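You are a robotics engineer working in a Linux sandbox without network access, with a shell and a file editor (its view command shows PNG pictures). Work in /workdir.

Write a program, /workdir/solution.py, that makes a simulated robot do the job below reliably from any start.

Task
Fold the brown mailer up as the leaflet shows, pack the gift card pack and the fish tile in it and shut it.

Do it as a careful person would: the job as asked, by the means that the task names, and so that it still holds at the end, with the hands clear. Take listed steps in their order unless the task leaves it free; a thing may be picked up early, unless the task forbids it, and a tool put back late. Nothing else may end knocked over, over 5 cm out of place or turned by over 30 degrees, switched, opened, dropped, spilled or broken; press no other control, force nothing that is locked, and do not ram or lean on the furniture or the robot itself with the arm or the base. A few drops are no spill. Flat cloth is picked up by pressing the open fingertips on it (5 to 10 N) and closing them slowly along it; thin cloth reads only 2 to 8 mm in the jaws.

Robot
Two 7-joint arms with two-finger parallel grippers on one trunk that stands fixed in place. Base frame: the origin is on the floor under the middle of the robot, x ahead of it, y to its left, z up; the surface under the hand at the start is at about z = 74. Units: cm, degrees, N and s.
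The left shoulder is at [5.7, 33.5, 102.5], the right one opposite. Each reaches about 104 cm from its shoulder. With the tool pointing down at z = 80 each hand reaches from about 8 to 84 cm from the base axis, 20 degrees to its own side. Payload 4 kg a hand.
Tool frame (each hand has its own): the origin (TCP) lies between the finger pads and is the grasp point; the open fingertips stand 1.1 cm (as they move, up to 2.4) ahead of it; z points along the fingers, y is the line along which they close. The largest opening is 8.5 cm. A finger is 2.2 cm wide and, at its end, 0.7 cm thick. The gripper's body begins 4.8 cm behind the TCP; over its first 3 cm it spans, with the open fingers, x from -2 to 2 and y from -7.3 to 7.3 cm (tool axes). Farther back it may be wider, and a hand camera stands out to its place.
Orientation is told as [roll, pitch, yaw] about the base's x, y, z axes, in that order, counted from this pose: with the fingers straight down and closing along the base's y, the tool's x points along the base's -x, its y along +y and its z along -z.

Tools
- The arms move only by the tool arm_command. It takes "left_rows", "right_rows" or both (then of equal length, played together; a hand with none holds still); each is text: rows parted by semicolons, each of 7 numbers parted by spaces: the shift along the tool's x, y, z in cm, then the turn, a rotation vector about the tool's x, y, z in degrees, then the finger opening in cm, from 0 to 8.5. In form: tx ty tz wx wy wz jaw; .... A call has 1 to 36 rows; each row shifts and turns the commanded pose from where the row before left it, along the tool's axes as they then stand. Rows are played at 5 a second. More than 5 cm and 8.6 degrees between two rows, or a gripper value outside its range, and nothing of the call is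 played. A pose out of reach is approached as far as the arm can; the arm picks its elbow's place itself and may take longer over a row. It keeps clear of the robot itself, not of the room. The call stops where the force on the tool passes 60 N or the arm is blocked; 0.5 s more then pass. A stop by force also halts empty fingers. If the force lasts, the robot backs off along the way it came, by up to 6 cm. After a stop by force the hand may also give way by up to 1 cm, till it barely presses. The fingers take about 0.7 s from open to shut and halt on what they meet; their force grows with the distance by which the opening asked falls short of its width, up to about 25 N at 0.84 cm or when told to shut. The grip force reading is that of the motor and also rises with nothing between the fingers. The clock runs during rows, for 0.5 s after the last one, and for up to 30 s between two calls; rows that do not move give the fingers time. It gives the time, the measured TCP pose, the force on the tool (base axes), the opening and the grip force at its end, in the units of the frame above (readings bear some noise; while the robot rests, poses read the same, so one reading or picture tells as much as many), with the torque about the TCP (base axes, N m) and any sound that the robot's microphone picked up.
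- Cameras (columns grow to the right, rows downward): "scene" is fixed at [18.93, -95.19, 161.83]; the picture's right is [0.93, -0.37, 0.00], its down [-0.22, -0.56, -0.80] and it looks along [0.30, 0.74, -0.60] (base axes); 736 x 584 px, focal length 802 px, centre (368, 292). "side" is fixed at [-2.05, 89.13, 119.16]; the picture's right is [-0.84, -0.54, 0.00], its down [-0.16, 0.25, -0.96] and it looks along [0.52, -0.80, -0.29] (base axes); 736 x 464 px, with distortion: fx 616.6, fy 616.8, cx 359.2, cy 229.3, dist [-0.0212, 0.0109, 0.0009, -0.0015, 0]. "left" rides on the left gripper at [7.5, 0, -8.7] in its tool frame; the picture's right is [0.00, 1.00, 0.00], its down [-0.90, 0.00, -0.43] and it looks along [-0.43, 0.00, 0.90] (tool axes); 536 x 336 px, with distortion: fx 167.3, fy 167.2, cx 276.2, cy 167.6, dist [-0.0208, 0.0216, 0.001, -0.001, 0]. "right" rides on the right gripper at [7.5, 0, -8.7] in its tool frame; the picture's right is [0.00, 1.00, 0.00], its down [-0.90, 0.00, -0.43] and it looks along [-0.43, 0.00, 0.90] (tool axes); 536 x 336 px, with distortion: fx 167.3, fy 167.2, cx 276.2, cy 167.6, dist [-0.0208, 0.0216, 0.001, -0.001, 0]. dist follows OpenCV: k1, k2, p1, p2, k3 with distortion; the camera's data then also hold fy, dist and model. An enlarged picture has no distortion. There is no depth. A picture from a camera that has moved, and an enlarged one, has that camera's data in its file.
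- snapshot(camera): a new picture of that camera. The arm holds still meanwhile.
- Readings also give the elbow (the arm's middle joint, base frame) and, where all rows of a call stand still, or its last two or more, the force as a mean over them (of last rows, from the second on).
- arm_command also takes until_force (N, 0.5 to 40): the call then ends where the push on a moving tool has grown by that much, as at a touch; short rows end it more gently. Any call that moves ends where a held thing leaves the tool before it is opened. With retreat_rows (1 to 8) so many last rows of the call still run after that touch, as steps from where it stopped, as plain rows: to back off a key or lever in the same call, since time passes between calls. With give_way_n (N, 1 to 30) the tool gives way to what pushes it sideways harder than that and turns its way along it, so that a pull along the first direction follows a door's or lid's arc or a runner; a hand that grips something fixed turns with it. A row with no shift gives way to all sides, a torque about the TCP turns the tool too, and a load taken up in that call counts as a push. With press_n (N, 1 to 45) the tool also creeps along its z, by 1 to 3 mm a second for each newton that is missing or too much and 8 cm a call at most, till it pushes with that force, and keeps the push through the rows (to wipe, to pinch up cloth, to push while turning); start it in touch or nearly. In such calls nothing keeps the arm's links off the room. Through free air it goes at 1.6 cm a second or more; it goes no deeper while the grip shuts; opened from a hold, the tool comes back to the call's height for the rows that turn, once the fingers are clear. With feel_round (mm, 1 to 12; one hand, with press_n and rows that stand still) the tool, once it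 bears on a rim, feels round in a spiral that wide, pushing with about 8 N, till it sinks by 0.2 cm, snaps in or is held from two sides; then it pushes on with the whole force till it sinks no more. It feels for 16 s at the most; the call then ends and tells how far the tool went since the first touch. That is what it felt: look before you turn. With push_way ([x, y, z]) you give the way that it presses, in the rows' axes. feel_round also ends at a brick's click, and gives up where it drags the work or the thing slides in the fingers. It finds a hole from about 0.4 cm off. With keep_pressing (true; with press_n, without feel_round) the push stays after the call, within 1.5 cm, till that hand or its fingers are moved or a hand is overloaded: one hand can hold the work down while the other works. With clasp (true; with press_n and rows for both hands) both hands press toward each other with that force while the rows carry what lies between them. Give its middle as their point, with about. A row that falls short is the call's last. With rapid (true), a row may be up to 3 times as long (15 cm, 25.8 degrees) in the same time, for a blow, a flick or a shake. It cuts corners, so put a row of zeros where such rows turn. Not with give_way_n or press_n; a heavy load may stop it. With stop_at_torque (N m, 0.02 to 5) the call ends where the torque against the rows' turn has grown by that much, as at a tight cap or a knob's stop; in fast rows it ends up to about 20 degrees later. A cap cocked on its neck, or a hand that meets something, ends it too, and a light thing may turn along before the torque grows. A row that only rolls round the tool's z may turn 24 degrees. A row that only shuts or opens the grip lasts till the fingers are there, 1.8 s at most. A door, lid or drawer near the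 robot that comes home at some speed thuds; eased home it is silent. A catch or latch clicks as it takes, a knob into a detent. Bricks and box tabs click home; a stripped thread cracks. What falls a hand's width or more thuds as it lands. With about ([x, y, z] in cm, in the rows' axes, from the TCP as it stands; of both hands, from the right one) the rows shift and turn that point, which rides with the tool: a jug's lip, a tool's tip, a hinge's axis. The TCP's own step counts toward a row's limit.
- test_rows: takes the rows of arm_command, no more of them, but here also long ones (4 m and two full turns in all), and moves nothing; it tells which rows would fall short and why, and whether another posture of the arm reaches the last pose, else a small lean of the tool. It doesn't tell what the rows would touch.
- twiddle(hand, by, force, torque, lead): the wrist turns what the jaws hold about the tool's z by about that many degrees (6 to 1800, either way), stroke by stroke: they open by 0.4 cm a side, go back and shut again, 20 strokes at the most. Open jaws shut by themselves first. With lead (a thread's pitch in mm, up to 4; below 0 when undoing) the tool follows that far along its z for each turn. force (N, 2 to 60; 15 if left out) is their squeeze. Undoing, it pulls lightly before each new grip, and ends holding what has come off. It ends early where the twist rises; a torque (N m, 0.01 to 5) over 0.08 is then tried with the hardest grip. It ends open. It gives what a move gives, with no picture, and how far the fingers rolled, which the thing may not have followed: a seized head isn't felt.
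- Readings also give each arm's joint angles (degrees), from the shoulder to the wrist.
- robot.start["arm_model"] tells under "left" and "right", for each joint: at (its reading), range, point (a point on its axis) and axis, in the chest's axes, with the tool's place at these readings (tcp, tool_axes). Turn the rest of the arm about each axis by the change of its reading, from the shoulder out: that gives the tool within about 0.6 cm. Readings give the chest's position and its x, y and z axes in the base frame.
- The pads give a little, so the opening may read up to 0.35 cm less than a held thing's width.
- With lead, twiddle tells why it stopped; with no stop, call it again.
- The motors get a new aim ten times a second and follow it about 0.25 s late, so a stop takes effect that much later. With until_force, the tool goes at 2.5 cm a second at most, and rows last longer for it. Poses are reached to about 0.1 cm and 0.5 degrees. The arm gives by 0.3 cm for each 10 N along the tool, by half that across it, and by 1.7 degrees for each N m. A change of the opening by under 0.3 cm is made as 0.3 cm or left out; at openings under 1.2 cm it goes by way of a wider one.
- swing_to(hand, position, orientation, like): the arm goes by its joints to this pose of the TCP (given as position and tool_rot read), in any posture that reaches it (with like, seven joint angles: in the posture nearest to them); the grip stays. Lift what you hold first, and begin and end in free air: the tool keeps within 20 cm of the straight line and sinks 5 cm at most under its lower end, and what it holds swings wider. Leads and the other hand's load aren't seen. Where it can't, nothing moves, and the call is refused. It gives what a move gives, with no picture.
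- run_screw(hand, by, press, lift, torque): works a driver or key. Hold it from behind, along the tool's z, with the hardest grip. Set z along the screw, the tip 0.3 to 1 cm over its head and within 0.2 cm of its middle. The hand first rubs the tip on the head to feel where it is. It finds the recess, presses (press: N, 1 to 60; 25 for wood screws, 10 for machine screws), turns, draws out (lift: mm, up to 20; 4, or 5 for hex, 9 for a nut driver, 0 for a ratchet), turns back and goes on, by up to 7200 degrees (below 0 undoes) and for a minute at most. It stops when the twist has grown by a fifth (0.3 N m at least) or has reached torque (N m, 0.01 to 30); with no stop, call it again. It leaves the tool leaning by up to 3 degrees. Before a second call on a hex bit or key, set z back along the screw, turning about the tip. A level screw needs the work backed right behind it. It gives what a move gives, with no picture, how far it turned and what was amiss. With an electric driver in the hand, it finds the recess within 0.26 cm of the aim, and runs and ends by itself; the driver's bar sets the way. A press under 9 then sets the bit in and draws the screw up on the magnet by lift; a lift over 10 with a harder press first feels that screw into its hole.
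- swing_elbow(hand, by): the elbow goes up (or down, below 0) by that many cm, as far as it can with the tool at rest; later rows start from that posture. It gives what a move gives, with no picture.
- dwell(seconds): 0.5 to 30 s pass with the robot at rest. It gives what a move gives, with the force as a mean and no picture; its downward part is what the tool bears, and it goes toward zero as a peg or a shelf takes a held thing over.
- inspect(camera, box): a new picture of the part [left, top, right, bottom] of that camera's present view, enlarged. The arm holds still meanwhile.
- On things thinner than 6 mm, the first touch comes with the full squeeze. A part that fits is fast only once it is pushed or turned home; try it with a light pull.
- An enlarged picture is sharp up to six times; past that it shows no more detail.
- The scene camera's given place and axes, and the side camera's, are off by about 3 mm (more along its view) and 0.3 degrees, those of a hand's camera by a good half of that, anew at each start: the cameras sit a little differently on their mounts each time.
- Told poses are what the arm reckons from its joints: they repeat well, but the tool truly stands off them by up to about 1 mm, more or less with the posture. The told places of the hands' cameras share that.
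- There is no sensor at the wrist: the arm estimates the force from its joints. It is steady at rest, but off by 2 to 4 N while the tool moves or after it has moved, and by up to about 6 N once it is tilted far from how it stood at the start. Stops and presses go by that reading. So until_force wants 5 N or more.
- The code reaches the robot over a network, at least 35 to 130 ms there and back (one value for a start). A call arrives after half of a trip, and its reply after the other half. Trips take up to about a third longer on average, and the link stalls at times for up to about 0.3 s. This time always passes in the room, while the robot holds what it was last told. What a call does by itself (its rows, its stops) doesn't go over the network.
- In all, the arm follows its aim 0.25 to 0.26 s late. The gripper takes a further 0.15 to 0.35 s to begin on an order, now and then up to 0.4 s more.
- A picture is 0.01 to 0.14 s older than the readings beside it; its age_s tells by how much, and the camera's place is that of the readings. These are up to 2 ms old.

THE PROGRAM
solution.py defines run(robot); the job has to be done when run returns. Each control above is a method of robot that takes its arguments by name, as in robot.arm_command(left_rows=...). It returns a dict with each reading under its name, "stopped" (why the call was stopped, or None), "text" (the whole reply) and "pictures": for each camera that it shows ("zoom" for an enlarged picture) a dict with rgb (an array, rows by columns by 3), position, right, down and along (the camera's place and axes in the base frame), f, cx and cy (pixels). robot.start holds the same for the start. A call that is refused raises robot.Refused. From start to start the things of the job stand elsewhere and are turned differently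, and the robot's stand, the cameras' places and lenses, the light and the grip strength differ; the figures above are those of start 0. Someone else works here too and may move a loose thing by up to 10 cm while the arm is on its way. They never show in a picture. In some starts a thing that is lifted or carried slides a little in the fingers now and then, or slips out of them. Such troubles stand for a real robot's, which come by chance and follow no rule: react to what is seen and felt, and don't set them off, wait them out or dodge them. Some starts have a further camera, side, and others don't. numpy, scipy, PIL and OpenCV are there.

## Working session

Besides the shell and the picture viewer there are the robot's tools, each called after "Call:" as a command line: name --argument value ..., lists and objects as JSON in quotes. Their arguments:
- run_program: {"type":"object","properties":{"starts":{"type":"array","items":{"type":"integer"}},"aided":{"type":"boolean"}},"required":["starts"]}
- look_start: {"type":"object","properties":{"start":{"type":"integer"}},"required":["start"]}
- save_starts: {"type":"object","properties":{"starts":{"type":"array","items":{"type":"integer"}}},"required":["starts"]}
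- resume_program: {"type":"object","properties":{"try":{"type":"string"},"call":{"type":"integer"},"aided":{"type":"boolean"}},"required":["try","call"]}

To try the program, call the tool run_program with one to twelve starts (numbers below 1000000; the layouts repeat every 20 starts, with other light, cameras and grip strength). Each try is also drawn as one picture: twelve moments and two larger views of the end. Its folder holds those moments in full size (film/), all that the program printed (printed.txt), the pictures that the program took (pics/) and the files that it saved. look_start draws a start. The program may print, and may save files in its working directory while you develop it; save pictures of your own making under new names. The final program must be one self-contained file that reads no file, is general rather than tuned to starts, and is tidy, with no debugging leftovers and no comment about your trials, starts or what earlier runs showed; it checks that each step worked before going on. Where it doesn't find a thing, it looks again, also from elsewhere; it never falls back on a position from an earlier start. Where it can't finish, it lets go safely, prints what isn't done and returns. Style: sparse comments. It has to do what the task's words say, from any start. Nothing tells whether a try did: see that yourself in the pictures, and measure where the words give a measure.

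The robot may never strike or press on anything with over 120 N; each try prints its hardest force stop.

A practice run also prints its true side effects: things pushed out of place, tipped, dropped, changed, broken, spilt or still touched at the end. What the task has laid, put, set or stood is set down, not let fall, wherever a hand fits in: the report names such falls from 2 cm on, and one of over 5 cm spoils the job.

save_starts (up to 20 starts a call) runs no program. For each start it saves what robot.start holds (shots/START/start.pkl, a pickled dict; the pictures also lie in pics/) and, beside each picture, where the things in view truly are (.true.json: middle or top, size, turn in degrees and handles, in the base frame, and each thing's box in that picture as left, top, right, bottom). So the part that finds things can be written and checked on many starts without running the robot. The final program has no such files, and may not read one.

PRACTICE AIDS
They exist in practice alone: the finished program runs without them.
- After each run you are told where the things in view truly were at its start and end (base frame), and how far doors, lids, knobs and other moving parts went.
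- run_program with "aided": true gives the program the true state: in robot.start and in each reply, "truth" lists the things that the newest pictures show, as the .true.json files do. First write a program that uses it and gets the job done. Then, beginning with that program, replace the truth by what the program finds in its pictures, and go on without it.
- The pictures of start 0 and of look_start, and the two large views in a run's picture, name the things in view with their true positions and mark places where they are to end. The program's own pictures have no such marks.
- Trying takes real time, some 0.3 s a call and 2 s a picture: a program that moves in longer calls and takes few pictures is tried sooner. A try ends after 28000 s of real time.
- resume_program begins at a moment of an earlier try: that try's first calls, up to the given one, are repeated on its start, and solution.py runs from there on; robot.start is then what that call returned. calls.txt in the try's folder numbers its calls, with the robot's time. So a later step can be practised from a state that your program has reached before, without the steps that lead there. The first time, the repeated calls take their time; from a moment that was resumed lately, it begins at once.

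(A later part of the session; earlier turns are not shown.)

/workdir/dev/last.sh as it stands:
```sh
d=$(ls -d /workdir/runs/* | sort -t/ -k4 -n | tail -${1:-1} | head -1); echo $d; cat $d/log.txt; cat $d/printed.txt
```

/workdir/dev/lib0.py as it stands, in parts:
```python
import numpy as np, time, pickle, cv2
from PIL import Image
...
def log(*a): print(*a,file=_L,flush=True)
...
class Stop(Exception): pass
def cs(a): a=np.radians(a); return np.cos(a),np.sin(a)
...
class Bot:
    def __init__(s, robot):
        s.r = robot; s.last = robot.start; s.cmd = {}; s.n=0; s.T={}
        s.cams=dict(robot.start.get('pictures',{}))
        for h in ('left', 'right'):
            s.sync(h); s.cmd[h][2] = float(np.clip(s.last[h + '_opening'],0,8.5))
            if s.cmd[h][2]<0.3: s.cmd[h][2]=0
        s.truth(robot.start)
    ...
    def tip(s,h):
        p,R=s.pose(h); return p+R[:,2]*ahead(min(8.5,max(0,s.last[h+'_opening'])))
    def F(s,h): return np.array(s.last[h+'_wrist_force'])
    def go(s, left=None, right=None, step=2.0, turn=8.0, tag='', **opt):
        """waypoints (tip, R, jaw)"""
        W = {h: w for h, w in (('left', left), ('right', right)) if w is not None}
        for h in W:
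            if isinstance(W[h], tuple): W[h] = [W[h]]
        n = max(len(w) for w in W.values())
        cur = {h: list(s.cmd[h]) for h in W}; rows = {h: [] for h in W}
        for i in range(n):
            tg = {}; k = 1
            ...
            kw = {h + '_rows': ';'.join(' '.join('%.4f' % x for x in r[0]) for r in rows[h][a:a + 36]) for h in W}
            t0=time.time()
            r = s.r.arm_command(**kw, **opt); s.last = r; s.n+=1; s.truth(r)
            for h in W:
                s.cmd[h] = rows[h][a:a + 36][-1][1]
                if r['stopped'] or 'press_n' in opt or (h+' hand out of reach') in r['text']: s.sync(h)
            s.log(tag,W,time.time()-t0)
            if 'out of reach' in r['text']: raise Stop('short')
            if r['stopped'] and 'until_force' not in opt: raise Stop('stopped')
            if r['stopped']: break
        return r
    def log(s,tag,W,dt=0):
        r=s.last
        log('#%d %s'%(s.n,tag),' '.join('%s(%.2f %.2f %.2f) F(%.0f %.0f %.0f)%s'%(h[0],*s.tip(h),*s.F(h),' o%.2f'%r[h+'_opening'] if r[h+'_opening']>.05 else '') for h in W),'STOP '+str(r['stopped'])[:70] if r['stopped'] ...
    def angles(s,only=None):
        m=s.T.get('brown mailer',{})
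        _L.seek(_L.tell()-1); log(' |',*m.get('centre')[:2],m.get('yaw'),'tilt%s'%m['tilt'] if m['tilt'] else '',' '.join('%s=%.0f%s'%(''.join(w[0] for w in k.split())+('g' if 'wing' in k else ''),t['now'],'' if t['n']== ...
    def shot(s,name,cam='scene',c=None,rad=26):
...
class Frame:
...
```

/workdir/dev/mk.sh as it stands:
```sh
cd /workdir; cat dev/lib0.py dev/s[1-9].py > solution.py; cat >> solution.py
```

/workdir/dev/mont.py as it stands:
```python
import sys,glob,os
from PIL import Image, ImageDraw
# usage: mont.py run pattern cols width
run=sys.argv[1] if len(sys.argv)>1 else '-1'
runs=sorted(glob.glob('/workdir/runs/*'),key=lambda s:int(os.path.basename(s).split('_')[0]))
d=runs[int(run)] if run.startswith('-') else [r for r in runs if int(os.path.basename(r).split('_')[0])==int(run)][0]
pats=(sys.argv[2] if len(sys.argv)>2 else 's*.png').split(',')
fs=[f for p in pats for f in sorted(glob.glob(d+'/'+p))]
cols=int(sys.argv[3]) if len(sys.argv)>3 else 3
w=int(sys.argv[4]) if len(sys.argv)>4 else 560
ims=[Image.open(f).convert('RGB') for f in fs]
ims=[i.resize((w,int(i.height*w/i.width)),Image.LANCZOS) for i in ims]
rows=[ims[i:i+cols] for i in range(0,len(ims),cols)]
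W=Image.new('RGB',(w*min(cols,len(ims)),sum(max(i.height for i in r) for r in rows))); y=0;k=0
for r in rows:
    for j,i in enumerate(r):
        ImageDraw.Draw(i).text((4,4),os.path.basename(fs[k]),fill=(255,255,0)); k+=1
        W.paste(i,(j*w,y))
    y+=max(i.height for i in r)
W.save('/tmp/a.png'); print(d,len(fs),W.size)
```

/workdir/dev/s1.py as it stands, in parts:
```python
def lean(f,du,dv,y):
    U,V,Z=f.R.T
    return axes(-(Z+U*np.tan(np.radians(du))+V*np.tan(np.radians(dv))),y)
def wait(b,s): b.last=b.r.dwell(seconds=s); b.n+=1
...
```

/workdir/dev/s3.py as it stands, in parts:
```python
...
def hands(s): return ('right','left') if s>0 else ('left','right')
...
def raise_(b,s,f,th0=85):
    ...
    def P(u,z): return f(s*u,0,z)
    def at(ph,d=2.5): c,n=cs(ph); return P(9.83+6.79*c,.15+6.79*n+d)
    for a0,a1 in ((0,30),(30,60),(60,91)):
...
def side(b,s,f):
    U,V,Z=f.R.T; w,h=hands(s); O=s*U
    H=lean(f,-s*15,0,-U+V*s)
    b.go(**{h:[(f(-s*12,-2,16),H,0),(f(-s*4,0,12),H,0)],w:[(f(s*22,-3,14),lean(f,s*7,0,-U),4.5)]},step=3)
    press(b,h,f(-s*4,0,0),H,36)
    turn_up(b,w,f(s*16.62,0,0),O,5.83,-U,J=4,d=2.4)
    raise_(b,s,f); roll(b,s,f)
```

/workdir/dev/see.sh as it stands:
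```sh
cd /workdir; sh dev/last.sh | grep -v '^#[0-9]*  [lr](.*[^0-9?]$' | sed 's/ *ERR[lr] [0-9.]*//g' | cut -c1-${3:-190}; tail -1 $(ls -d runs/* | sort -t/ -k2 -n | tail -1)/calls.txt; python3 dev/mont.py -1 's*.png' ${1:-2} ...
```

```bash
sh /workdir/dev/see.sh 2 600
```

```text
/workdir/runs/042_start19
#1  l(46.16 9.84 76.65) F(0 4 5) o0.91   | 46.3 0.3 -90.0  bw=81 fw=86 lbe=90 lfe=90 liw=124 llwg=1 low=90 lwt=55 rbe=82 rfe=87 row=1
41.7
#2  l(46.16 9.85 76.64) F(4 4 -0) o0.91   | 46.3 0.3 -90.0  bw=82 fw=86 lbe=90 lfe=90 liw=123 llwg=1 low=90 lwt=57 rbe=82 rfe=87 row=1
40.7
#3  l(46.12 9.84 76.71) F(4 3 -8) o0.91   | 46.3 0.4 -90.0  bw=82 fw=86 lbe=90 lfe=90 liw=122 llwg=1 low=90 lwt=57 rbe=82 rfe=87 row=1
40.2
#4  l(46.07 9.81 76.98) F(3 -0 -10) o0.91 | 46.3 0.4 -90.0 tilt1 bw=82 fw=86 lbe=90 lfe=90 liw=122 llwg=1 low=90 lwt=57 rbe=82 rfe=87 row=2
40.6
#5  l(46.05 9.76 77.32) F(3 -2 -13) o0.91 | 46.3 0.4 -90.0 tilt2 bw=82 fw=86 lbe=90 lfe=90 liw=122 llwg=1 low=90 lwt=57 rbe=82 rfe=87 row=3
41.5
#8  l(46.06 9.80 77.15) F(1 4 -10) o0.91   | 46.3 0.4 -90.0 tilt2 bw=82 fw=86 lbe=90 lfe=90 liw=122 llwg=1 low=90 lwt=58 rbe=82 rfe=87 row=2
41.2
#9  l(46.08 9.83 76.89) F(2 5 -7) o0.91   | 46.3 0.4 -90.0 tilt1 bw=82 fw=86 lbe=90 lfe=90 liw=121 llwg=1 low=90 lwt=58 rbe=82 rfe=87 row=2
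40.7
#10  l(46.13 9.86 76.65) F(1 6 -1) o0.91   | 46.3 0.4 -90.0  bw=82 fw=86 lbe=90 lfe=90 liw=121 llwg=1 low=90 lwt=59 rbe=82 rfe=87 row=1
41.0
#11  l(46.13 9.86 76.65) F(1 8 3) o0.91   | 46.3 0.4 -90.0  bw=82 fw=86 lbe=90 lfe=90 liw=121 llwg=1 low=90 lwt=59 rbe=82 rfe=87 row=1
40.7
149 369.1 s inspect
/workdir/runs/042_start19 2 (1200, 476)
```

View /tmp/a.png

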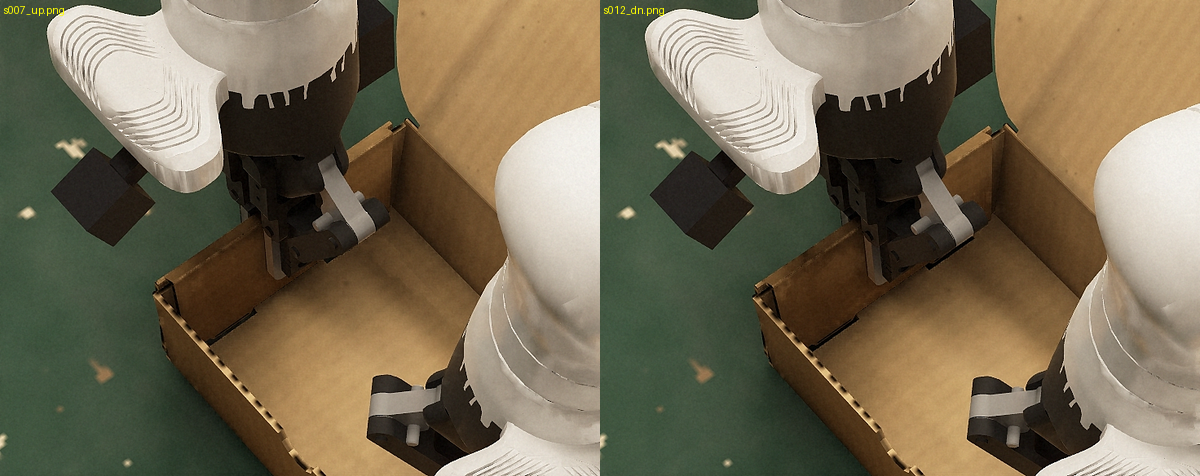

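```bash
cd /workdir; sh dev/mk.sh <<'EOF'
def main(b):
    f=Frame(b); s=-1; U,V,Z=f.R.T; w,h=hands(s)
    def D(a): return lean(f,s*a,0,-U)
    def P(u,z): return f(s*u,0,z)
    def pic(n): b.shot(n,c=P(9,4),rad=13)
    b.cmd[w][2]=0
    t=b.tip(w)
    for dz in (-.4,-.8,-1.2):
        b.go(left=[(t+Z*dz,None,0)]*3); b.angles(); log(b.last['left_grasp_force'])
    pic('dn')
    b.go(left=[(t-Z*1.2,None,1.4)]*4); b.angles(); log(b.last['left_grasp_force'])
    b.go(left=[(t-Z*0,None,1.4)]*4); b.angles(); log(b.last['left_grasp_force'])
    b.go(left=[(None,None,0)]); b.angles()
    b.go(left=[(t-Z*1.2,None,0)]*4); b.angles()
    b.go(left=[(None,None,2.5)]); b.angles()
    pic('op')
EOF
```

```text
(no output)
```

Call:
resume_program --try "042_start19" --call 149 --aided true

```text
start 19: the program ran to its end; ended at 382 s after 11 calls; force stops 0; side effects: mailer is still touched; mailer left inner is still touched; picture: runs/043_start19/film.png
truly, at the start (base frame, cm): brown mailer middle [42.6, 3.7, 74.1], turned -90.0 degrees; gift card pack middle [72.9, -19.5, 74.8], turned 13.0 degrees; brown mailer inside top [43.0, 3.7, 74.3], turned -90.0 degrees; fish tile middle [68.4, 24.0, 74.8], turned 93.0 degrees; brown mailer right back ear middle [51.7, -8.6, 74.1], turned to 0.0 degrees (shut 90.0, open 0.0); brown mailer right inner wall middle [42.5, -16.0, 74.1], turned to 0.0 degrees (shut 90.0, open 0.0); brown mailer right wall top middle [42.6, -12.6, 74.1], turned to 0.0 degrees (shut 90.0, open 0.0); brown mailer left inner wall middle [42.7, 23.3, 74.1], turned to 0.0 degrees (shut 90.0, open 0.0); brown mailer left back ear middle [51.8, 15.8, 74.1], turned to 0.0 degrees (shut 90.0, open 0.0); brown mailer left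 wall top middle [42.7, 19.9, 74.1], turned to 0.0 degrees (shut 90.0, open 0.0); brown mailer right outer wall middle [42.6, -9.2, 74.1], turned to 0.0 degrees (shut 90.0, open 0.0); brown mailer left outer wall middle [42.7, 16.6, 74.1], turned to 0.0 degrees (shut 90.0, open 0.0); brown mailer right lid wing middle [61.0, -7.4, 74.1], turned to 0.0 degrees (shut 90.0, open 0.0); brown mailer left lid wing middle [61.1, 14.5, 74.1], turned to 0.0 degrees (shut 90.0, open 0.0); brown mailer left front ear middle [33.6, 15.9, 74.1], turned to -0.0 degrees (shut 90.0, open 0.0); brown mailer back wall middle [51.9, 3.6, 74.1], turned to -0.0 degrees (shut 90.0, open 0.0)
truly, at the end (base frame, cm): brown mailer middle [46.4, 0.4, 74.1], turned -90.0 degrees; gift card pack middle [51.7, -50.0, 74.8], turned 90.0 degrees; brown mailer inside top [46.8, 0.4, 74.3], turned -90.0 degrees; fish tile middle [51.9, 48.0, 74.8], turned 90.0 degrees; brown mailer left inner wall middle [46.4, 9.0, 77.7], turned to 115.6 degrees (shut 90.0, open 0.0); brown mailer left outer wall middle [46.4, 10.2, 77.2], turned to 89.7 degrees (shut 90.0, open 0.0); brown mailer left wall top middle [46.4, 9.9, 80.5], turned to 51.9 degrees (shut 90.0, open 0.0); brown mailer left front ear middle [42.8, 9.9, 77.3], turned to 89.5 degrees (shut 90.0, open 0.0); brown mailer left back ear middle [50.2, 9.9, 77.4], turned to 89.5 degrees (shut 90.0, open 0.0); brown mailer right front ear middle [42.8, -9.3, 77.3], turned to 86.6 degrees (shut 90.0, open 0.0); brown mailer right back ear middle [50.2, -9.5, 77.4], turned to 82.0 degrees (shut 90.0, open 0.0); brown mailer front wall middle [40.0, 0.4, 77.2], turned to 85.9 degrees (shut 90.0, open 0.0); brown mailer back wall middle [52.9,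 0.4, 77.2], turned to 82.6 degrees (shut 90.0, open 0.0); brown mailer right outer wall middle [46.4, -12.5, 74.2], turned to 0.7 degrees (shut 90.0, open 0.0); brown mailer right wall top middle [46.4, -15.9, 74.2], turned to -0.1 degrees (shut 90.0, open 0.0); brown mailer left lid wing middle [57.4, 11.3, 84.7], turned to 0.7 degrees (shut 90.0, open 0.0)
truly, parts that move: brown mailer right back ear turns from 90 (shut) to 0 (open) degrees: 0 at the start, 0 to 82 on the way, 82 at the end; brown mailer right inner wall turns from 90 (shut) to 0 (open) degrees: 0 at the start, 0 to 0 on the way, 0 at the end; brown mailer right wall top turns from 90 (shut) to 0 (open) degrees: 0 at the start, -0.1 to 0 on the way, -0.1 at the end; brown mailer left inner wall turns from 90 (shut) to 0 (open) degrees: 0 at the start, 0 to 124.1 on the way, 115.6 at the end; brown mailer left back ear turns from 90 (shut) to 0 (open) degrees: 0 at the start, 0 to 90.1 on the way, 89.5 at the end; brown mailer left wall top turns from 90 (shut) to 0 (open) degrees: 0 at the start, 0 to 59.6 on the way, 51.9 at the end; brown mailer right outer wall turns from 90 (shut) to 0 (open) degrees: 0 at the start, 0 to 2.7 on the way, 0.7 at the end; brown mailer left outer wall turns from 90 (shut) to 0 (open) degrees: 0 at the start, 0 to 90.5 on the way, 89.7 at the end
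```

```bash
sh /workdir/dev/see.sh 2 600
```

```text
/workdir/runs/043_start19
#1  l(46.14 9.88 76.64) F(-1 9 11) o0.91   | 46.4 0.4 -90.0  bw=82 fw=86 lbe=90 lfe=90 liw=120 llwg=1 low=90 lwt=59 rbe=82 rfe=87 row=1
40.6
#2  l(46.15 9.87 76.63) F(-4 11 20) o0.91   | 46.4 0.4 -90.0  bw=82 fw=86 lbe=90 lfe=90 liw=120 llwg=1 low=90 lwt=59 rbe=82 rfe=87 row=1
40.8
#3  l(46.16 9.87 76.62) F(-6 12 26) o0.91 | 46.4 0.4 -90.0  bw=82 fw=86 lbe=90 lfe=90 liw=120 llwg=1 low=90 lwt=60 rbe=82 rfe=87 row=1
40.9
#6  l(46.27 9.60 75.39) F(2 3 1) o1.44   | 46.4 0.4 -90.0  bw=83 fw=86 lbe=90 lfe=90 liw=120 llwg=1 low=90 lwt=54 rbe=82 rfe=87 row=1
2.3
#7  l(46.11 9.61 76.27) F(2 1 -3) o1.44   | 46.4 0.4 -90.0  bw=82 fw=86 lbe=90 lfe=90 liw=121 llwg=1 low=90 lwt=51 rbe=82 rfe=87 row=1
2.2
#8  l(46.09 9.88 76.33) F(2 4 -0) o0.91   | 46.4 0.4 -90.0  bw=83 fw=86 lbe=90 lfe=90 liw=123 llwg=1 low=90 lwt=57 rbe=82 rfe=87 row=1
#9  l(46.09 9.87 76.31) F(-5 9 26) o0.91   | 46.4 0.4 -90.0  bw=83 fw=86 lbe=90 lfe=90 liw=121 llwg=1 low=90 lwt=59 rbe=82 rfe=87 row=1
#10  l(46.04 9.56 75.09) F(1 -0 -2) o2.52   | 46.4 0.4 -90.0  bw=83 fw=86 lbe=90 lfe=90 liw=115 llwg=1 low=90 lwt=52 rbe=82 rfe=87 row=1
160 382.0 s inspect
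/workdir/runs/043_start19 2 (1200, 476)
```

View /tmp/a.png

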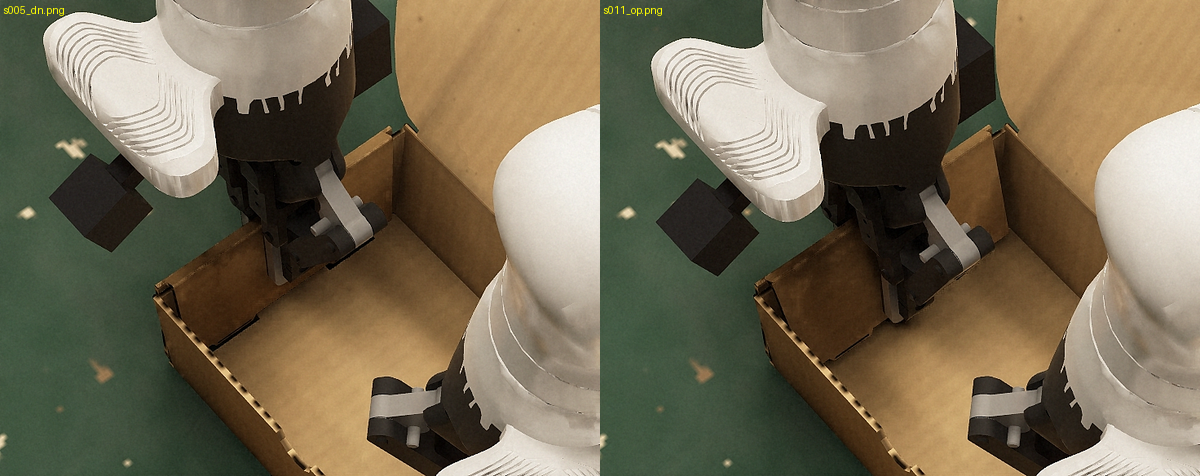

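```bash
cd /workdir; sh dev/mk.sh <<'EOF'
def main(b):
    f=Frame(b); s=-1; U,V,Z=f.R.T; w,h=hands(s)
    def D(a): return lean(f,0,-a,-U)
    def P(v,z): return f(s*9.5,v,z)
    def pic(n): b.shot(n,c=P(0,4),rad=14,cam='side')
    b.cmd[w][2]=0
    t=b.tip(w)
    b.go(left=[(None,None,1.4)]); b.angles()
    b.go(left=[(P(2.5,3),D(35),1.4)],step=1,turn=5); b.angles(); pic('t')
    b.go(left=[(None,None,1.0)]); b.angles()
    for z in (2.4,2.0,1.6,1.2,.8,.4):
        b.go(left=[(P(2.5,z),None,None)]*2); b.angles()
        if b.F(w)[2]>38: break
    pic('dn')
    b.go(left=[(None,None,2.5)]); b.angles()
    b.go(left=[(P(0,9),None,2.5)]); b.angles()
    b.shot('op',c=P(0,4),rad=13)
EOF
```

```text
(no output)
```

Call:
resume_program --try "042_start19" --call 149 --aided true

```text
start 19: the program ran to its end; ended at 385 s after 16 calls; force stops 0; side effects: mailer is still touched; picture: runs/044_start19/film.png
truly, at the start (base frame, cm): brown mailer middle [42.6, 3.7, 74.1], turned -90.0 degrees; gift card pack middle [72.9, -19.5, 74.8], turned 13.0 degrees; brown mailer inside top [43.0, 3.7, 74.3], turned -90.0 degrees; fish tile middle [68.4, 24.0, 74.8], turned 93.0 degrees; brown mailer right back ear middle [51.7, -8.6, 74.1], turned to 0.0 degrees (shut 90.0, open 0.0); brown mailer right inner wall middle [42.5, -16.0, 74.1], turned to 0.0 degrees (shut 90.0, open 0.0); brown mailer right wall top middle [42.6, -12.6, 74.1], turned to 0.0 degrees (shut 90.0, open 0.0); brown mailer left inner wall middle [42.7, 23.3, 74.1], turned to 0.0 degrees (shut 90.0, open 0.0); brown mailer left back ear middle [51.8, 15.8, 74.1], turned to 0.0 degrees (shut 90.0, open 0.0); brown mailer left wall top middle [42.7, 19.9, 74.1], turned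 to 0.0 degrees (shut 90.0, open 0.0); brown mailer right outer wall middle [42.6, -9.2, 74.1], turned to 0.0 degrees (shut 90.0, open 0.0); brown mailer left outer wall middle [42.7, 16.6, 74.1], turned to 0.0 degrees (shut 90.0, open 0.0); brown mailer right lid wing middle [61.0, -7.4, 74.1], turned to 0.0 degrees (shut 90.0, open 0.0); brown mailer left lid wing middle [61.1, 14.5, 74.1], turned to 0.0 degrees (shut 90.0, open 0.0); brown mailer left front ear middle [33.6, 15.9, 74.1], turned to -0.0 degrees (shut 90.0, open 0.0); brown mailer back wall middle [51.9, 3.6, 74.1], turned to -0.0 degrees (shut 90.0, open 0.0)
truly, at the end (base frame, cm): brown mailer middle [46.5, 0.4, 74.1], turned -90.0 degrees; brown mailer inside top [46.9, 0.4, 74.3], turned -90.0 degrees; fish tile middle [51.9, 48.0, 74.8], turned 90.0 degrees; brown mailer left inner wall middle [46.6, 11.1, 80.6], turned to 72.3 degrees (shut 90.0, open 0.0); brown mailer right front ear middle [42.8, -9.2, 77.3], turned to 86.7 degrees (shut 90.0, open 0.0); brown mailer right back ear middle [50.2, -9.5, 77.4], turned to 82.0 degrees (shut 90.0, open 0.0); brown mailer left wall top middle [46.6, 14.0, 79.3], turned to 37.5 degrees (shut 90.0, open 0.0); brown mailer left front ear middle [42.9, 10.1, 77.3], turned to 85.0 degrees (shut 90.0, open 0.0); brown mailer front wall middle [40.1, 0.4, 77.2], turned to 85.9 degrees (shut 90.0, open 0.0); brown mailer back wall middle [53.0, 0.3, 77.2], turned to 83.2 degrees (shut 90.0, open 0.0); brown mailer right outer wall middle [46.4, -12.5, 74.2], turned to 0.7 degrees (shut 90.0, open 0.0); brown mailer left outer wall middle [46.6, 12.1, 76.6], turned to 51.7 degrees (shut 90.0, open 0.0); brown mailer left back ear middle [50.4, 10.2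, 77.4], turned to 81.7 degrees (shut 90.0, open 0.0); brown mailer right wall top middle [46.4, -15.9, 74.2], turned to -0.1 degrees (shut 90.0, open 0.0); brown mailer left lid wing middle [57.5, 11.2, 84.7], turned to 0.7 degrees (shut 90.0, open 0.0); brown mailer lid middle [57.4, 0.3, 84.6], turned to -35.6 degrees (shut 90.0, open 0.0)
truly, parts that move: brown mailer right back ear turns from 90 (shut) to 0 (open) degrees: 0 at the start, 0 to 82 on the way, 82 at the end; brown mailer right inner wall turns from 90 (shut) to 0 (open) degrees: 0 at the start, 0 to 0 on the way, 0 at the end; brown mailer right wall top turns from 90 (shut) to 0 (open) degrees: 0 at the start, -0.1 to 0 on the way, -0.1 at the end; brown mailer left inner wall turns from 90 (shut) to 0 (open) degrees: 0 at the start, 0 to 121.9 on the way, 72.3 at the end; brown mailer left back ear turns from 90 (shut) to 0 (open) degrees: 0 at the start, 0 to 90.4 on the way, 81.7 at the end; brown mailer left wall top turns from 90 (shut) to 0 (open) degrees: 0 at the start, 0 to 68.7 on the way, 37.5 at the end; brown mailer right outer wall turns from 90 (shut) to 0 (open) degrees: 0 at the start, 0 to 0.9 on the way, 0.7 at the end; brown mailer left outer wall turns from 90 (shut) to 0 (open) degrees: 0 at the start, 0 to 90.5 on the way, 51.7 at the end
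```

```bash
sh /workdir/dev/see.sh 3 520
```

```text
/workdir/runs/044_start19
#1  l(46.16 9.60 76.62) F(0 4 2) o1.47   | 46.4 0.4 -90.0  bw=82 fw=86 lbe=90 lfe=90 liw=119 llwg=1 low=90 lwt=52 rbe=82 rfe=87 row=1
#2  l(48.70 9.62 76.77) F(-1 0 2) o1.44   | 46.5 0.4 -90.0  bw=82 fw=86 lbe=90 lfe=90 liw=121 llwg=1 low=90 lwt=51 rbe=82 rfe=87 row=1
#5  l(48.71 9.79 76.74) F(1 3 2) o1.08   | 46.5 0.4 -90.0  bw=82 fw=86 lbe=90 lfe=90 liw=122 llwg=1 low=90 lwt=55 l=-36 rbe=82 rfe=87 row=1
#6  l(48.76 9.80 76.49) F(-1 4 8) o1.01   | 46.5 0.4 -90.0  bw=82 fw=86 lbe=90 lfe=90 liw=120 llwg=1 low=90 lwt=58 l=-36 rbe=82 rfe=87 row=1
#7  l(48.81 9.82 76.05) F(0 4 7) o0.94   | 46.5 0.4 -90.0  bw=82 fw=86 lbe=90 lfe=90 liw=120 llwg=1 low=90 lwt=59 l=-36 rbe=82 rfe=87 row=1
#8  l(48.83 9.82 75.61) F(1 5 7) o0.94   | 46.5 0.4 -90.0  bw=83 fw=86 lbe=90 lfe=90 liw=120 llwg=1 low=90 lwt=59 l=-36 rbe=82 rfe=87 row=1
#9  l(48.83 9.81 75.39) F(1 6 10) o0.94   | 46.5 0.4 -90.0  bw=83 fw=86 lbe=90 lfe=90 liw=119 llwg=1 low=90 lwt=60 l=-36 rbe=82 rfe=87 row=1
#10  l(48.80 9.85 75.29) F(-1 7 17) o0.94   | 46.5 0.4 -90.0  bw=83 fw=86 lbe=90 lfe=90 liw=116 llwg=1 low=90 lwt=63 l=-36 rbe=82 rfe=87 row=1
#11  l(48.81 9.82 75.24) F(-2 7 24) o0.94   | 46.5 0.4 -90.0  bw=83 fw=86 lbe=90 lfe=90 liw=112 llwg=1 low=90 lwt=67 l=-36 rbe=82 rfe=87 row=1
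#13  l(48.73 9.69 75.18) F(-3 6 24) o2.52   | 46.5 0.4 -90.0  bw=83 fw=86 lbe=90 lfe=91 liw=110 llwg=1 low=90 lwt=69 l=-36 rbe=82 rfe=87 row=1
#14  l(46.18 9.70 82.67) F(1 1 -2) o2.52   | 46.5 0.4 -90.0  bw=83 fw=86 lbe=82 lfe=85 liw=72 llwg=1 low=52 lwt=38 l=-36 rbe=82 rfe=87 row=1
165 385.0 s inspect
/workdir/runs/044_start19 3 (1560, 412)
```

View /tmp/a.png

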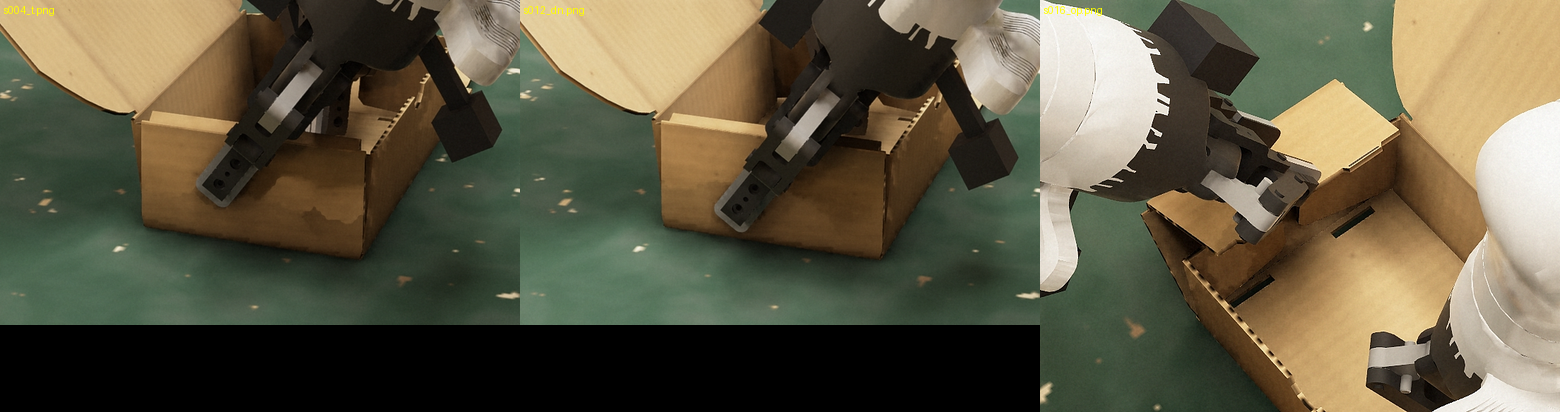

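```bash
cd /workdir; sh dev/mk.sh <<'EOF'
def main(b):
    f=Frame(b); s=-1; U,V,Z=f.R.T; w,h=hands(s)
    def D(a): return lean(f,0,-a,-U)
    def P(v,z): return f(s*9.5,v,z)
    def pic(n): b.shot(n,c=P(0,4),rad=14,cam='side')
    b.cmd[w][2]=1.0
    t=b.tip(w)
    for dz in (.3,.6,.9,1.2,1.5,1.8):
        b.go(left=[(t-Z*dz,None,None)]*4); b.angles()
        if b.F(w)[2]>48: break
    wait(b,3); b.angles()
    pic('dn')
    b.go(left=[(None,None,2.5)]); b.angles()
    b.go(left=[(t+Z*1,None,None)]); b.angles()
    b.go(left=[(P(0,10),None,2.5)]); b.angles()
    b.shot('op',c=P(0,4),rad=13)
EOF
```

```text
(no output)
```

Call:
resume_program --try "044_start19" --call 160 --aided true

```text
start 19: the program ran to its end; ended at 384 s after 4 calls; force stops 0; side effects: mailer is still touched; mailer left side is still touched; mailer left roll is still touched; mailer left inner is still touched; picture: runs/045_start19/film.png
truly, at the start (base frame, cm): brown mailer middle [42.6, 3.7, 74.1], turned -90.0 degrees; gift card pack middle [72.9, -19.5, 74.8], turned 13.0 degrees; brown mailer inside top [43.0, 3.7, 74.3], turned -90.0 degrees; fish tile middle [68.4, 24.0, 74.8], turned 93.0 degrees; brown mailer right back ear middle [51.7, -8.6, 74.1], turned to 0.0 degrees (shut 90.0, open 0.0); brown mailer right inner wall middle [42.5, -16.0, 74.1], turned to 0.0 degrees (shut 90.0, open 0.0); brown mailer right wall top middle [42.6, -12.6, 74.1], turned to 0.0 degrees (shut 90.0, open 0.0); brown mailer left inner wall middle [42.7, 23.3, 74.1], turned to 0.0 degrees (shut 90.0, open 0.0); brown mailer left back ear middle [51.8, 15.8, 74.1], turned to 0.0 degrees (shut 90.0, open 0.0); brown mailer left wall top middle [42.7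, 19.9, 74.1], turned to 0.0 degrees (shut 90.0, open 0.0); brown mailer right outer wall middle [42.6, -9.2, 74.1], turned to 0.0 degrees (shut 90.0, open 0.0); brown mailer left outer wall middle [42.7, 16.6, 74.1], turned to 0.0 degrees (shut 90.0, open 0.0); brown mailer right lid wing middle [61.0, -7.4, 74.1], turned to 0.0 degrees (shut 90.0, open 0.0); brown mailer left lid wing middle [61.1, 14.5, 74.1], turned to 0.0 degrees (shut 90.0, open 0.0); brown mailer left front ear middle [33.6, 15.9, 74.1], turned to -0.0 degrees (shut 90.0, open 0.0); brown mailer back wall middle [51.9, 3.6, 74.1], turned to -0.0 degrees (shut 90.0, open 0.0)
truly, at the end (base frame, cm): brown mailer middle [46.5, 0.3, 74.1], turned -90.0 degrees; brown mailer inside top [46.9, 0.3, 74.3], turned -90.0 degrees; fish tile middle [51.9, 48.0, 74.8], turned 90.0 degrees; brown mailer left inner wall middle [46.5, 9.5, 77.3], turned to 93.9 degrees (shut 90.0, open 0.0); brown mailer left outer wall middle [46.5, 10.2, 77.2], turned to 89.6 degrees (shut 90.0, open 0.0); brown mailer left wall top middle [46.5, 9.8, 80.3], turned to 86.6 degrees (shut 90.0, open 0.0); brown mailer left front ear middle [43.0, 9.9, 77.2], turned to 89.5 degrees (shut 90.0, open 0.0); brown mailer right front ear middle [42.9, -9.3, 77.2], turned to 86.7 degrees (shut 90.0, open 0.0); brown mailer right back ear middle [49.9, -9.6, 77.2], turned to 82.0 degrees (shut 90.0, open 0.0); brown mailer front wall middle [40.2, 0.4, 77.2], turned to 87.9 degrees (shut 90.0, open 0.0); brown mailer back wall middle [52.7, 0.3, 77.2], turned to 87.8 degrees (shut 90.0, open 0.0); brown mailer right outer wall middle [46.4, -12.6, 74.2], turned to 0.7 degrees (shut 90.0, open 0.0); brown mailer right wall top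 middle [46.3, -16.0, 74.2], turned to -0.1 degrees (shut 90.0, open 0.0); brown mailer left lid wing middle [56.6, 11.2, 85.1], turned to 0.7 degrees (shut 90.0, open 0.0); brown mailer lid middle [56.5, 0.2, 85.0], turned to -35.6 degrees (shut 90.0, open 0.0); brown mailer right lid wing middle [56.5, -10.7, 85.1], turned to 0.3 degrees (shut 90.0, open 0.0)
truly, parts that move: brown mailer right back ear turns from 90 (shut) to 0 (open) degrees: 0 at the start, 0 to 82 on the way, 82 at the end; brown mailer right inner wall turns from 90 (shut) to 0 (open) degrees: 0 at the start, 0 to 0 on the way, 0 at the end; brown mailer right wall top turns from 90 (shut) to 0 (open) degrees: 0 at the start, -0.1 to 0 on the way, -0.1 at the end; brown mailer left inner wall turns from 90 (shut) to 0 (open) degrees: 0 at the start, 0 to 121.9 on the way, 93.9 at the end; brown mailer left back ear turns from 90 (shut) to 0 (open) degrees: 0 at the start, 0 to 90 on the way, 89.5 at the end; brown mailer left wall top turns from 90 (shut) to 0 (open) degrees: 0 at the start, 0 to 86.6 on the way, 86.6 at the end; brown mailer right outer wall turns from 90 (shut) to 0 (open) degrees: 0 at the start, 0 to 0.9 on the way, 0.7 at the end; brown mailer left outer wall turns from 90 (shut) to 0 (open) degrees: 0 at the start, 0 to 90.4 on the way, 89.6 at the end
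```

```bash
sh /workdir/dev/see.sh 3 520
```

```text
/workdir/runs/045_start19
#1  l(48.83 9.79 75.13) F(-3 8 30) o1.01   | 46.5 0.4 -90.0  bw=83 fw=86 lbe=90 lfe=90 liw=103 llwg=1 low=90 lwt=76 rbe=82 rfe=87 row=1
ABORT stopped [28.5, 44.9, -21.4, 127.4, 114.7, 41.0, 27.4] [-6.9, 59.5, -57.1, 103.9, 57.9, 39.8, 150.0]
164 384.0 s snapshot
/workdir/runs/045_start19 2 (1040, 412)
```

View /tmp/a.png

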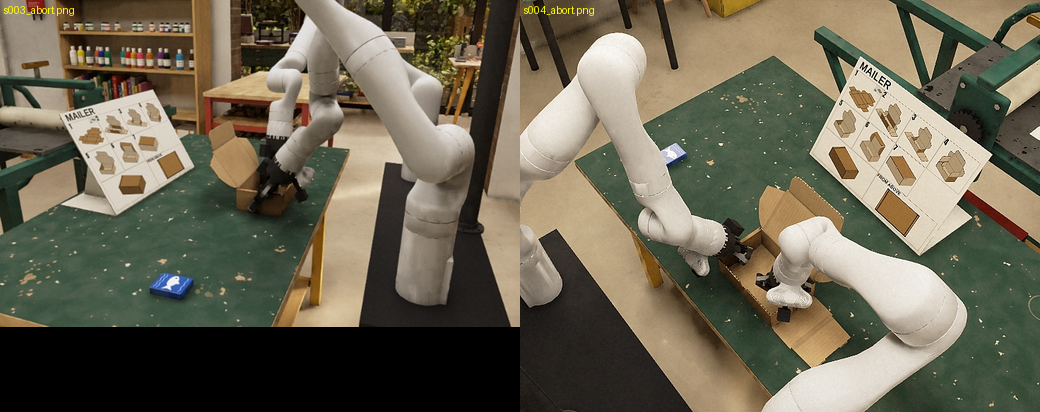

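```bash
cd /workdir; cat runs/045_start19/log.txt; sed -n 160,165p runs/045_start19/calls.txt
```

```text
#1  l(48.83 9.79 75.13) F(-3 8 30) o1.01   | 46.5 0.4 -90.0  bw=83 fw=86 lbe=90 lfe=90 liw=103 llwg=1 low=90 lwt=76 rbe=82 rfe=87 row=1
#2  l(48.72 9.82 75.02) F(-1 2 5) o0.94 STOP stopped in row 4 (left hand): the held thing left the tool; the comman ['heard: click, click']
ABORT stopped [28.5, 44.9, -21.4, 127.4, 114.7, 41.0, 27.4] [-6.9, 59.5, -57.1, 103.9, 57.9, 39.8, 150.0]
160 380.6 s arm_command
161 382.0 s arm_command
162 383.7 s arm_command
163 383.8 s snapshot
164 384.0 s snapshot
```

```bash
cd /workdir; python3 - <<'EOF'
import re
s=open('dev/lib0.py').read()
s=s.replace("if r['stopped'] and 'until_force' not in opt: raise Stop('stopped')","s.heard+=re.findall(r'heard: (.*)',r['text'])\n            if r['stopped'] and 'until_force' not in opt and not soft: raise Stop('stopped')")
s=s.replace("tag='', **opt)","tag='', soft=False, **opt)").replace("import numpy as np,","import re, numpy as np,").replace("s.n=0; s.T={}","s.n=0; s.T={}; s.heard=[]")
open('dev/lib0.py','w').write(s)
s=open('dev/s3.py').read()
s=s.replace("P(9.83+6.79*c,.15+6.79*n+d)","P(9.83+6.7*c,.15+6.4*n+d)")
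open('dev/s3.py','w').write(s)
EOF
cat > dev/s4.py <<'EOF'
def roll(b,s,f,pics=False):
    U,V,Z=f.R.T; w,h=hands(s); O=s*U
    def D(a,t=0): return lean(f,s*a,-t,-U)
    def P(u,z,v=0): return f(s*u,v,z)
    def tips(ui,zi,uo,zo):
        J=np.hypot(uo-ui,zi-zo); return (P((ui+uo)/2,(zi+zo)/2),D(np.degrees(np.arctan2(zi-zo,uo-ui))),J)
    b.go(**{w:[tips(24,12,28,7.5),tips(18.5,8.5,22.5,4)]}); b.angles()
    b.go(**{w:[tips(15.5,8.5,19.5,4),tips(12.5,9,16.5,4.5),tips(9.5,9.3,13.5,4.8)]},step=1,tag='a'); b.angles()
    b.go(**{w:[tips(7.8,9,11.5,4.3),tips(6.6,8.4,10.2,3.6)]},step=.7,tag='b'); b.angles()
    def fin(be,d=3.9,uo=10.0):
        c,n=cs(be); u=9.2-d*c; z=6.3-d*n
        return tips(u,z,uo,np.interp(be,[-30,0,45,90],[3.6,3.3,2.5,2.4]))
    for a0,a1 in ((-25,0),(0,25),(25,50),(50,78)):
        b.go(**{w:[fin(a) for a in np.linspace(a0,a1,6)]},tag='b%d'%a1); b.angles()
    b.go(**{h:[(f(-s*4,0,2),None,0),(f(-s*5,0,10),None,0),(f(-s*20,-2,16),None,0)]},step=2); b.angles()
    b.go(**{w:[(P(9.3,2.6),D(0),1.5)]*3},tag='n'); b.angles()
    b.go(**{w:[(P(9.4,2.8,2.5),D(0,35),1.5)]},step=1,turn=5); b.angles()
    b.go(**{w:[(None,None,.9)]}); b.angles()
    b.heard=[]; F0=b.F(w)[2]
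    for z in (1.6,1.0,.6,.3,0,-.3,-.6,-.9):
        b.go(**{w:[(P(9.4,z,2.5),None,None)]*2},step=.3,soft=True); b.angles()
        if b.heard or b.F(w)[2]-F0>48: break
    b.go(**{w:[(b.tip(w)+Z*1,None,None)]},soft=True); b.go(**{w:[(None,None,2.5)]}); b.go(**{w:[(P(9.4,10,-2),None,None),(P(16,14,-2),D(0),None)]}); b.angles()
    b.shot('op',c=P(0,4),rad=16)
EOF
sh dev/mk.sh <<'EOF'
def main(b):
    for s in (-1,1):
        f=Frame(b); side(b,s,f)
EOF
```

```text
(no output)
```

Call:
resume_program --try "040_start19" --call 105 --aided true

```text
start 19: the program ran to its end; ended at 349 s after 25 calls; force stops 0; side effects: mailer is still touched; mailer left side is still touched; mailer left inner is still touched; picture: runs/046_start19/film.png
truly, at the start (base frame, cm): brown mailer middle [42.6, 3.7, 74.1], turned -90.0 degrees; gift card pack middle [72.9, -19.5, 74.8], turned 13.0 degrees; brown mailer inside top [43.0, 3.7, 74.3], turned -90.0 degrees; fish tile middle [68.4, 24.0, 74.8], turned 93.0 degrees; brown mailer right back ear middle [51.7, -8.6, 74.1], turned to 0.0 degrees (shut 90.0, open 0.0); brown mailer right inner wall middle [42.5, -16.0, 74.1], turned to 0.0 degrees (shut 90.0, open 0.0); brown mailer right wall top middle [42.6, -12.6, 74.1], turned to 0.0 degrees (shut 90.0, open 0.0); brown mailer left inner wall middle [42.7, 23.3, 74.1], turned to 0.0 degrees (shut 90.0, open 0.0); brown mailer left back ear middle [51.8, 15.8, 74.1], turned to 0.0 degrees (shut 90.0, open 0.0); brown mailer left wall top middle [42.7, 19.9, 74.1], turned to 0.0 degrees (shut 90.0, open 0.0); brown mailer right outer wall middle [42.6, -9.2, 74.1], turned to 0.0 degrees (shut 90.0, open 0.0); brown mailer left outer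 wall middle [42.7, 16.6, 74.1], turned to 0.0 degrees (shut 90.0, open 0.0); brown mailer right lid wing middle [61.0, -7.4, 74.1], turned to 0.0 degrees (shut 90.0, open 0.0); brown mailer left lid wing middle [61.1, 14.5, 74.1], turned to 0.0 degrees (shut 90.0, open 0.0); brown mailer left front ear middle [33.6, 15.9, 74.1], turned to -0.0 degrees (shut 90.0, open 0.0); brown mailer back wall middle [51.9, 3.6, 74.1], turned to -0.0 degrees (shut 90.0, open 0.0)
truly, at the end (base frame, cm): brown mailer middle [46.3, 0.2, 74.1], turned -90.0 degrees; gift card pack middle [51.7, -50.0, 74.8], turned 90.0 degrees; brown mailer inside top [46.7, 0.2, 74.3], turned -90.0 degrees; fish tile middle [51.9, 48.0, 74.8], turned 90.0 degrees; brown mailer left wall top middle [46.3, 10.0, 80.6], turned to 7.9 degrees (shut 90.0, open 0.0); brown mailer left inner wall middle [46.3, 7.0, 80.5], turned to 89.6 degrees (shut 90.0, open 0.0); brown mailer left outer wall middle [46.3, 10.0, 77.2], turned to 89.8 degrees (shut 90.0, open 0.0); brown mailer left front ear middle [42.7, 9.7, 77.3], turned to 89.6 degrees (shut 90.0, open 0.0); brown mailer left back ear middle [50.4, 9.7, 77.6], turned to 89.5 degrees (shut 90.0, open 0.0); brown mailer right front ear middle [42.7, -9.5, 77.3], turned to 86.7 degrees (shut 90.0, open 0.0); brown mailer right back ear middle [50.4, -9.7, 77.6], turned to 82.1 degrees (shut 90.0, open 0.0); brown mailer front wall middle [39.9, 0.2, 77.2], turned to 85.7 degrees (shut 90.0, open 0.0); brown mailer back wall middle [53.1, 0.2, 77.1], turned to 77.2 degrees (shut 90.0, open 0.0); brown mailer right outer wall middle [46.3, -12.7, 74.2], turned to 0.5 degrees (shut 90.0, open 0.0); brown mailer right wall top middle [46.3, -16.1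, 74.2], turned to -0.1 degrees (shut 90.0, open 0.0); brown mailer left lid wing middle [58.3, 11.1, 84.2], turned to 0.8 degrees (shut 90.0, open 0.0)
truly, parts that move: brown mailer right back ear turns from 90 (shut) to 0 (open) degrees: 0 at the start, -42.4 to 141.4 on the way, 82.1 at the end; brown mailer right inner wall turns from 90 (shut) to 0 (open) degrees: 0 at the start, 0 to 0 on the way, -0 at the end; brown mailer right wall top turns from 90 (shut) to 0 (open) degrees: 0 at the start, -0.1 to 0 on the way, -0.1 at the end; brown mailer left inner wall turns from 90 (shut) to 0 (open) degrees: 0 at the start, 0 to 90.9 on the way, 89.6 at the end; brown mailer left back ear turns from 90 (shut) to 0 (open) degrees: 0 at the start, -40.8 to 140.6 on the way, 89.5 at the end; brown mailer left wall top turns from 90 (shut) to 0 (open) degrees: 0 at the start, -3.1 to 11.8 on the way, 7.9 at the end; brown mailer right outer wall turns from 90 (shut) to 0 (open) degrees: 0 at the start, 0 to 3.4 on the way, 0.5 at the end; brown mailer left outer wall turns from 90 (shut) to 0 (open) degrees: 0 at the start, -0.1 to 90.6 on the way, 89.8 at the end
```

```bash
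sh /workdir/dev/see.sh 2 620 170
```

```text
/workdir/runs/046_start19
#3 press r(46.23 -3.96 74.43) F(-3 -4 20)  
#4 press r(46.23 -3.96 74.42) F(-4 -5 32)
#5 press r(46.23 -3.96 74.41) F(-5 -6 37)
#6  l(46.15 21.39 75.70) F(1 0 -0) o3.92
#7  l(46.10 21.44 74.24) F(1 1 4) o3.92
#8  l(46.14 20.43 74.19) F(1 16 3) o4.13 | 46.2 0.1 -90.0  bw=78 fw=88 lbe=80 lfe=85 llwg=1? l=-35 rbe=82 rfe=87 tf=24?
#9 57 l(46.16 18.30 78.68) F(-1 16 14) o4.17 | 46.2 0.0 -90.0  bw=78 fw=88 lbe=80 lfe=85 liw=47 llwg=1 lwt=3 l=-35? rbe=82 rfe=87 tf=24?
#11  l(46.15 21.11 75.25) F(1 -0 0) o3.92 | 46.2 0.0 -90.0  bw=78 fw=88 lbe=79 lfe=85 liw=23 llwg=1? lwt=1 l=-35 rbe=82 rfe=87 tf=24?
#12  l(46.15 16.64 76.60) F(2 2 -1) o0.66 | 46.2 0.0 -90.0  bw=78 fw=88 lbe=79 lfe=85 liw=65 llwg=1 low=9 lwt=12 l=-35? rbe=82 rfe=87 tf=24?
#13  l(46.14 16.51 76.63) F(2 -1 -1) o0.32 | 46.2 0.1 -90.0  bw=78 fw=88 lbe=79 lfe=85 liw=69 llwg=1 low=9 lwt=11 l=-35? rbe=82 rfe=87 tf=24?
#14 r30 l(46.08 15.28 79.65) F(2 -6 -8) o0.28 | 46.2 0.2 -90.0  bw=78 fw=88 lbe=79 lfe=85 liw=46 llwg=1 low=38 lwt=5 l=-35? rbe=82 rfe=87 tf=24?
#15 r60 l(46.06 13.17 81.79) F(2 -1 -9) o0.28 | 46.2 0.2 -90.0 tilt1 bw=78 fw=87 lbe=81 lfe=86 liw=27 llwg=1 low=61 lwt=1 l=-35? rbe=82 rfe=87 row=2 tf=24?
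#16 r91 l(46.18 9.79 83.05) F(1 3 -10) o0.28 | 46.3 0.2 -90.0 tilt3 bw=78 fw=87 lbe=90 lfe=90 liw=1 llwg=1 low=90 lwt=-3 l=-35? rbe=82 rfe=87 row=3 tf=24?
#18  l(46.24 24.94 90.97) F(1 -0 -1) | 46.3 0.2 -90.0  bw=77 fw=87 lbe=80 lfe=85 liw=21 llwg=1? low=90? lwt=-3? l=-36 rbe=82 rfe=87 row=1 tf=24?
#19  l(46.21 20.44 80.23) F(3 -1 -1) o6.09 | 46.3 0.2 -90.0  bw=77 fw=87 lbe=80 lfe=85 liw=21 llwg=1? low=48 lwt=1 l=-36 rbe=82 rfe=87 row=1 tf=24?
#20 a l(46.24 11.49 81.03) F(2 1 -1) o6.09 | 46.3 0.2 -90.0  bw=77 fw=86 lbe=89 lfe=89 liw=25 llwg=1 low=88 lwt=3 l=-36? rbe=82 rfe=87 row=1 tf=24?
#21 b l(46.25 8.44 79.99) F(0 2 1) o6.09 | 46.3 0.2 -90.0  bw=77 fw=86 lbe=91 lfe=90 liw=53 llwg=1 low=90 lwt=12 l=-36? rbe=82 rfe=87 row=1 tf=24?
#22 b0 l(46.24 7.77 78.76) F(0 5 2) o5.35 | 46.3 0.2 -90.0  bw=77 fw=86 lbe=91 lfe=94 liw=91 llwg=1 low=91 lwt=9 l=-36? rbe=82 rfe=87 row=1 tf=24?
#23 b25 l(46.22 7.71 78.88) F(1 1 0) o5.63 STOP stopped in row 1 (left hand): the held thing left the tool; the comman
ABORT stopped [-26.6, 59.5, -61.4, 112.2, 44.0, 26.3, 127.7] [-6.4, 59.2, -56.9, 103.8, 57.9, 40.3, 150.1]
130 348.7 s snapshot
/workdir/runs/046_start19 2 (1240, 491)
```

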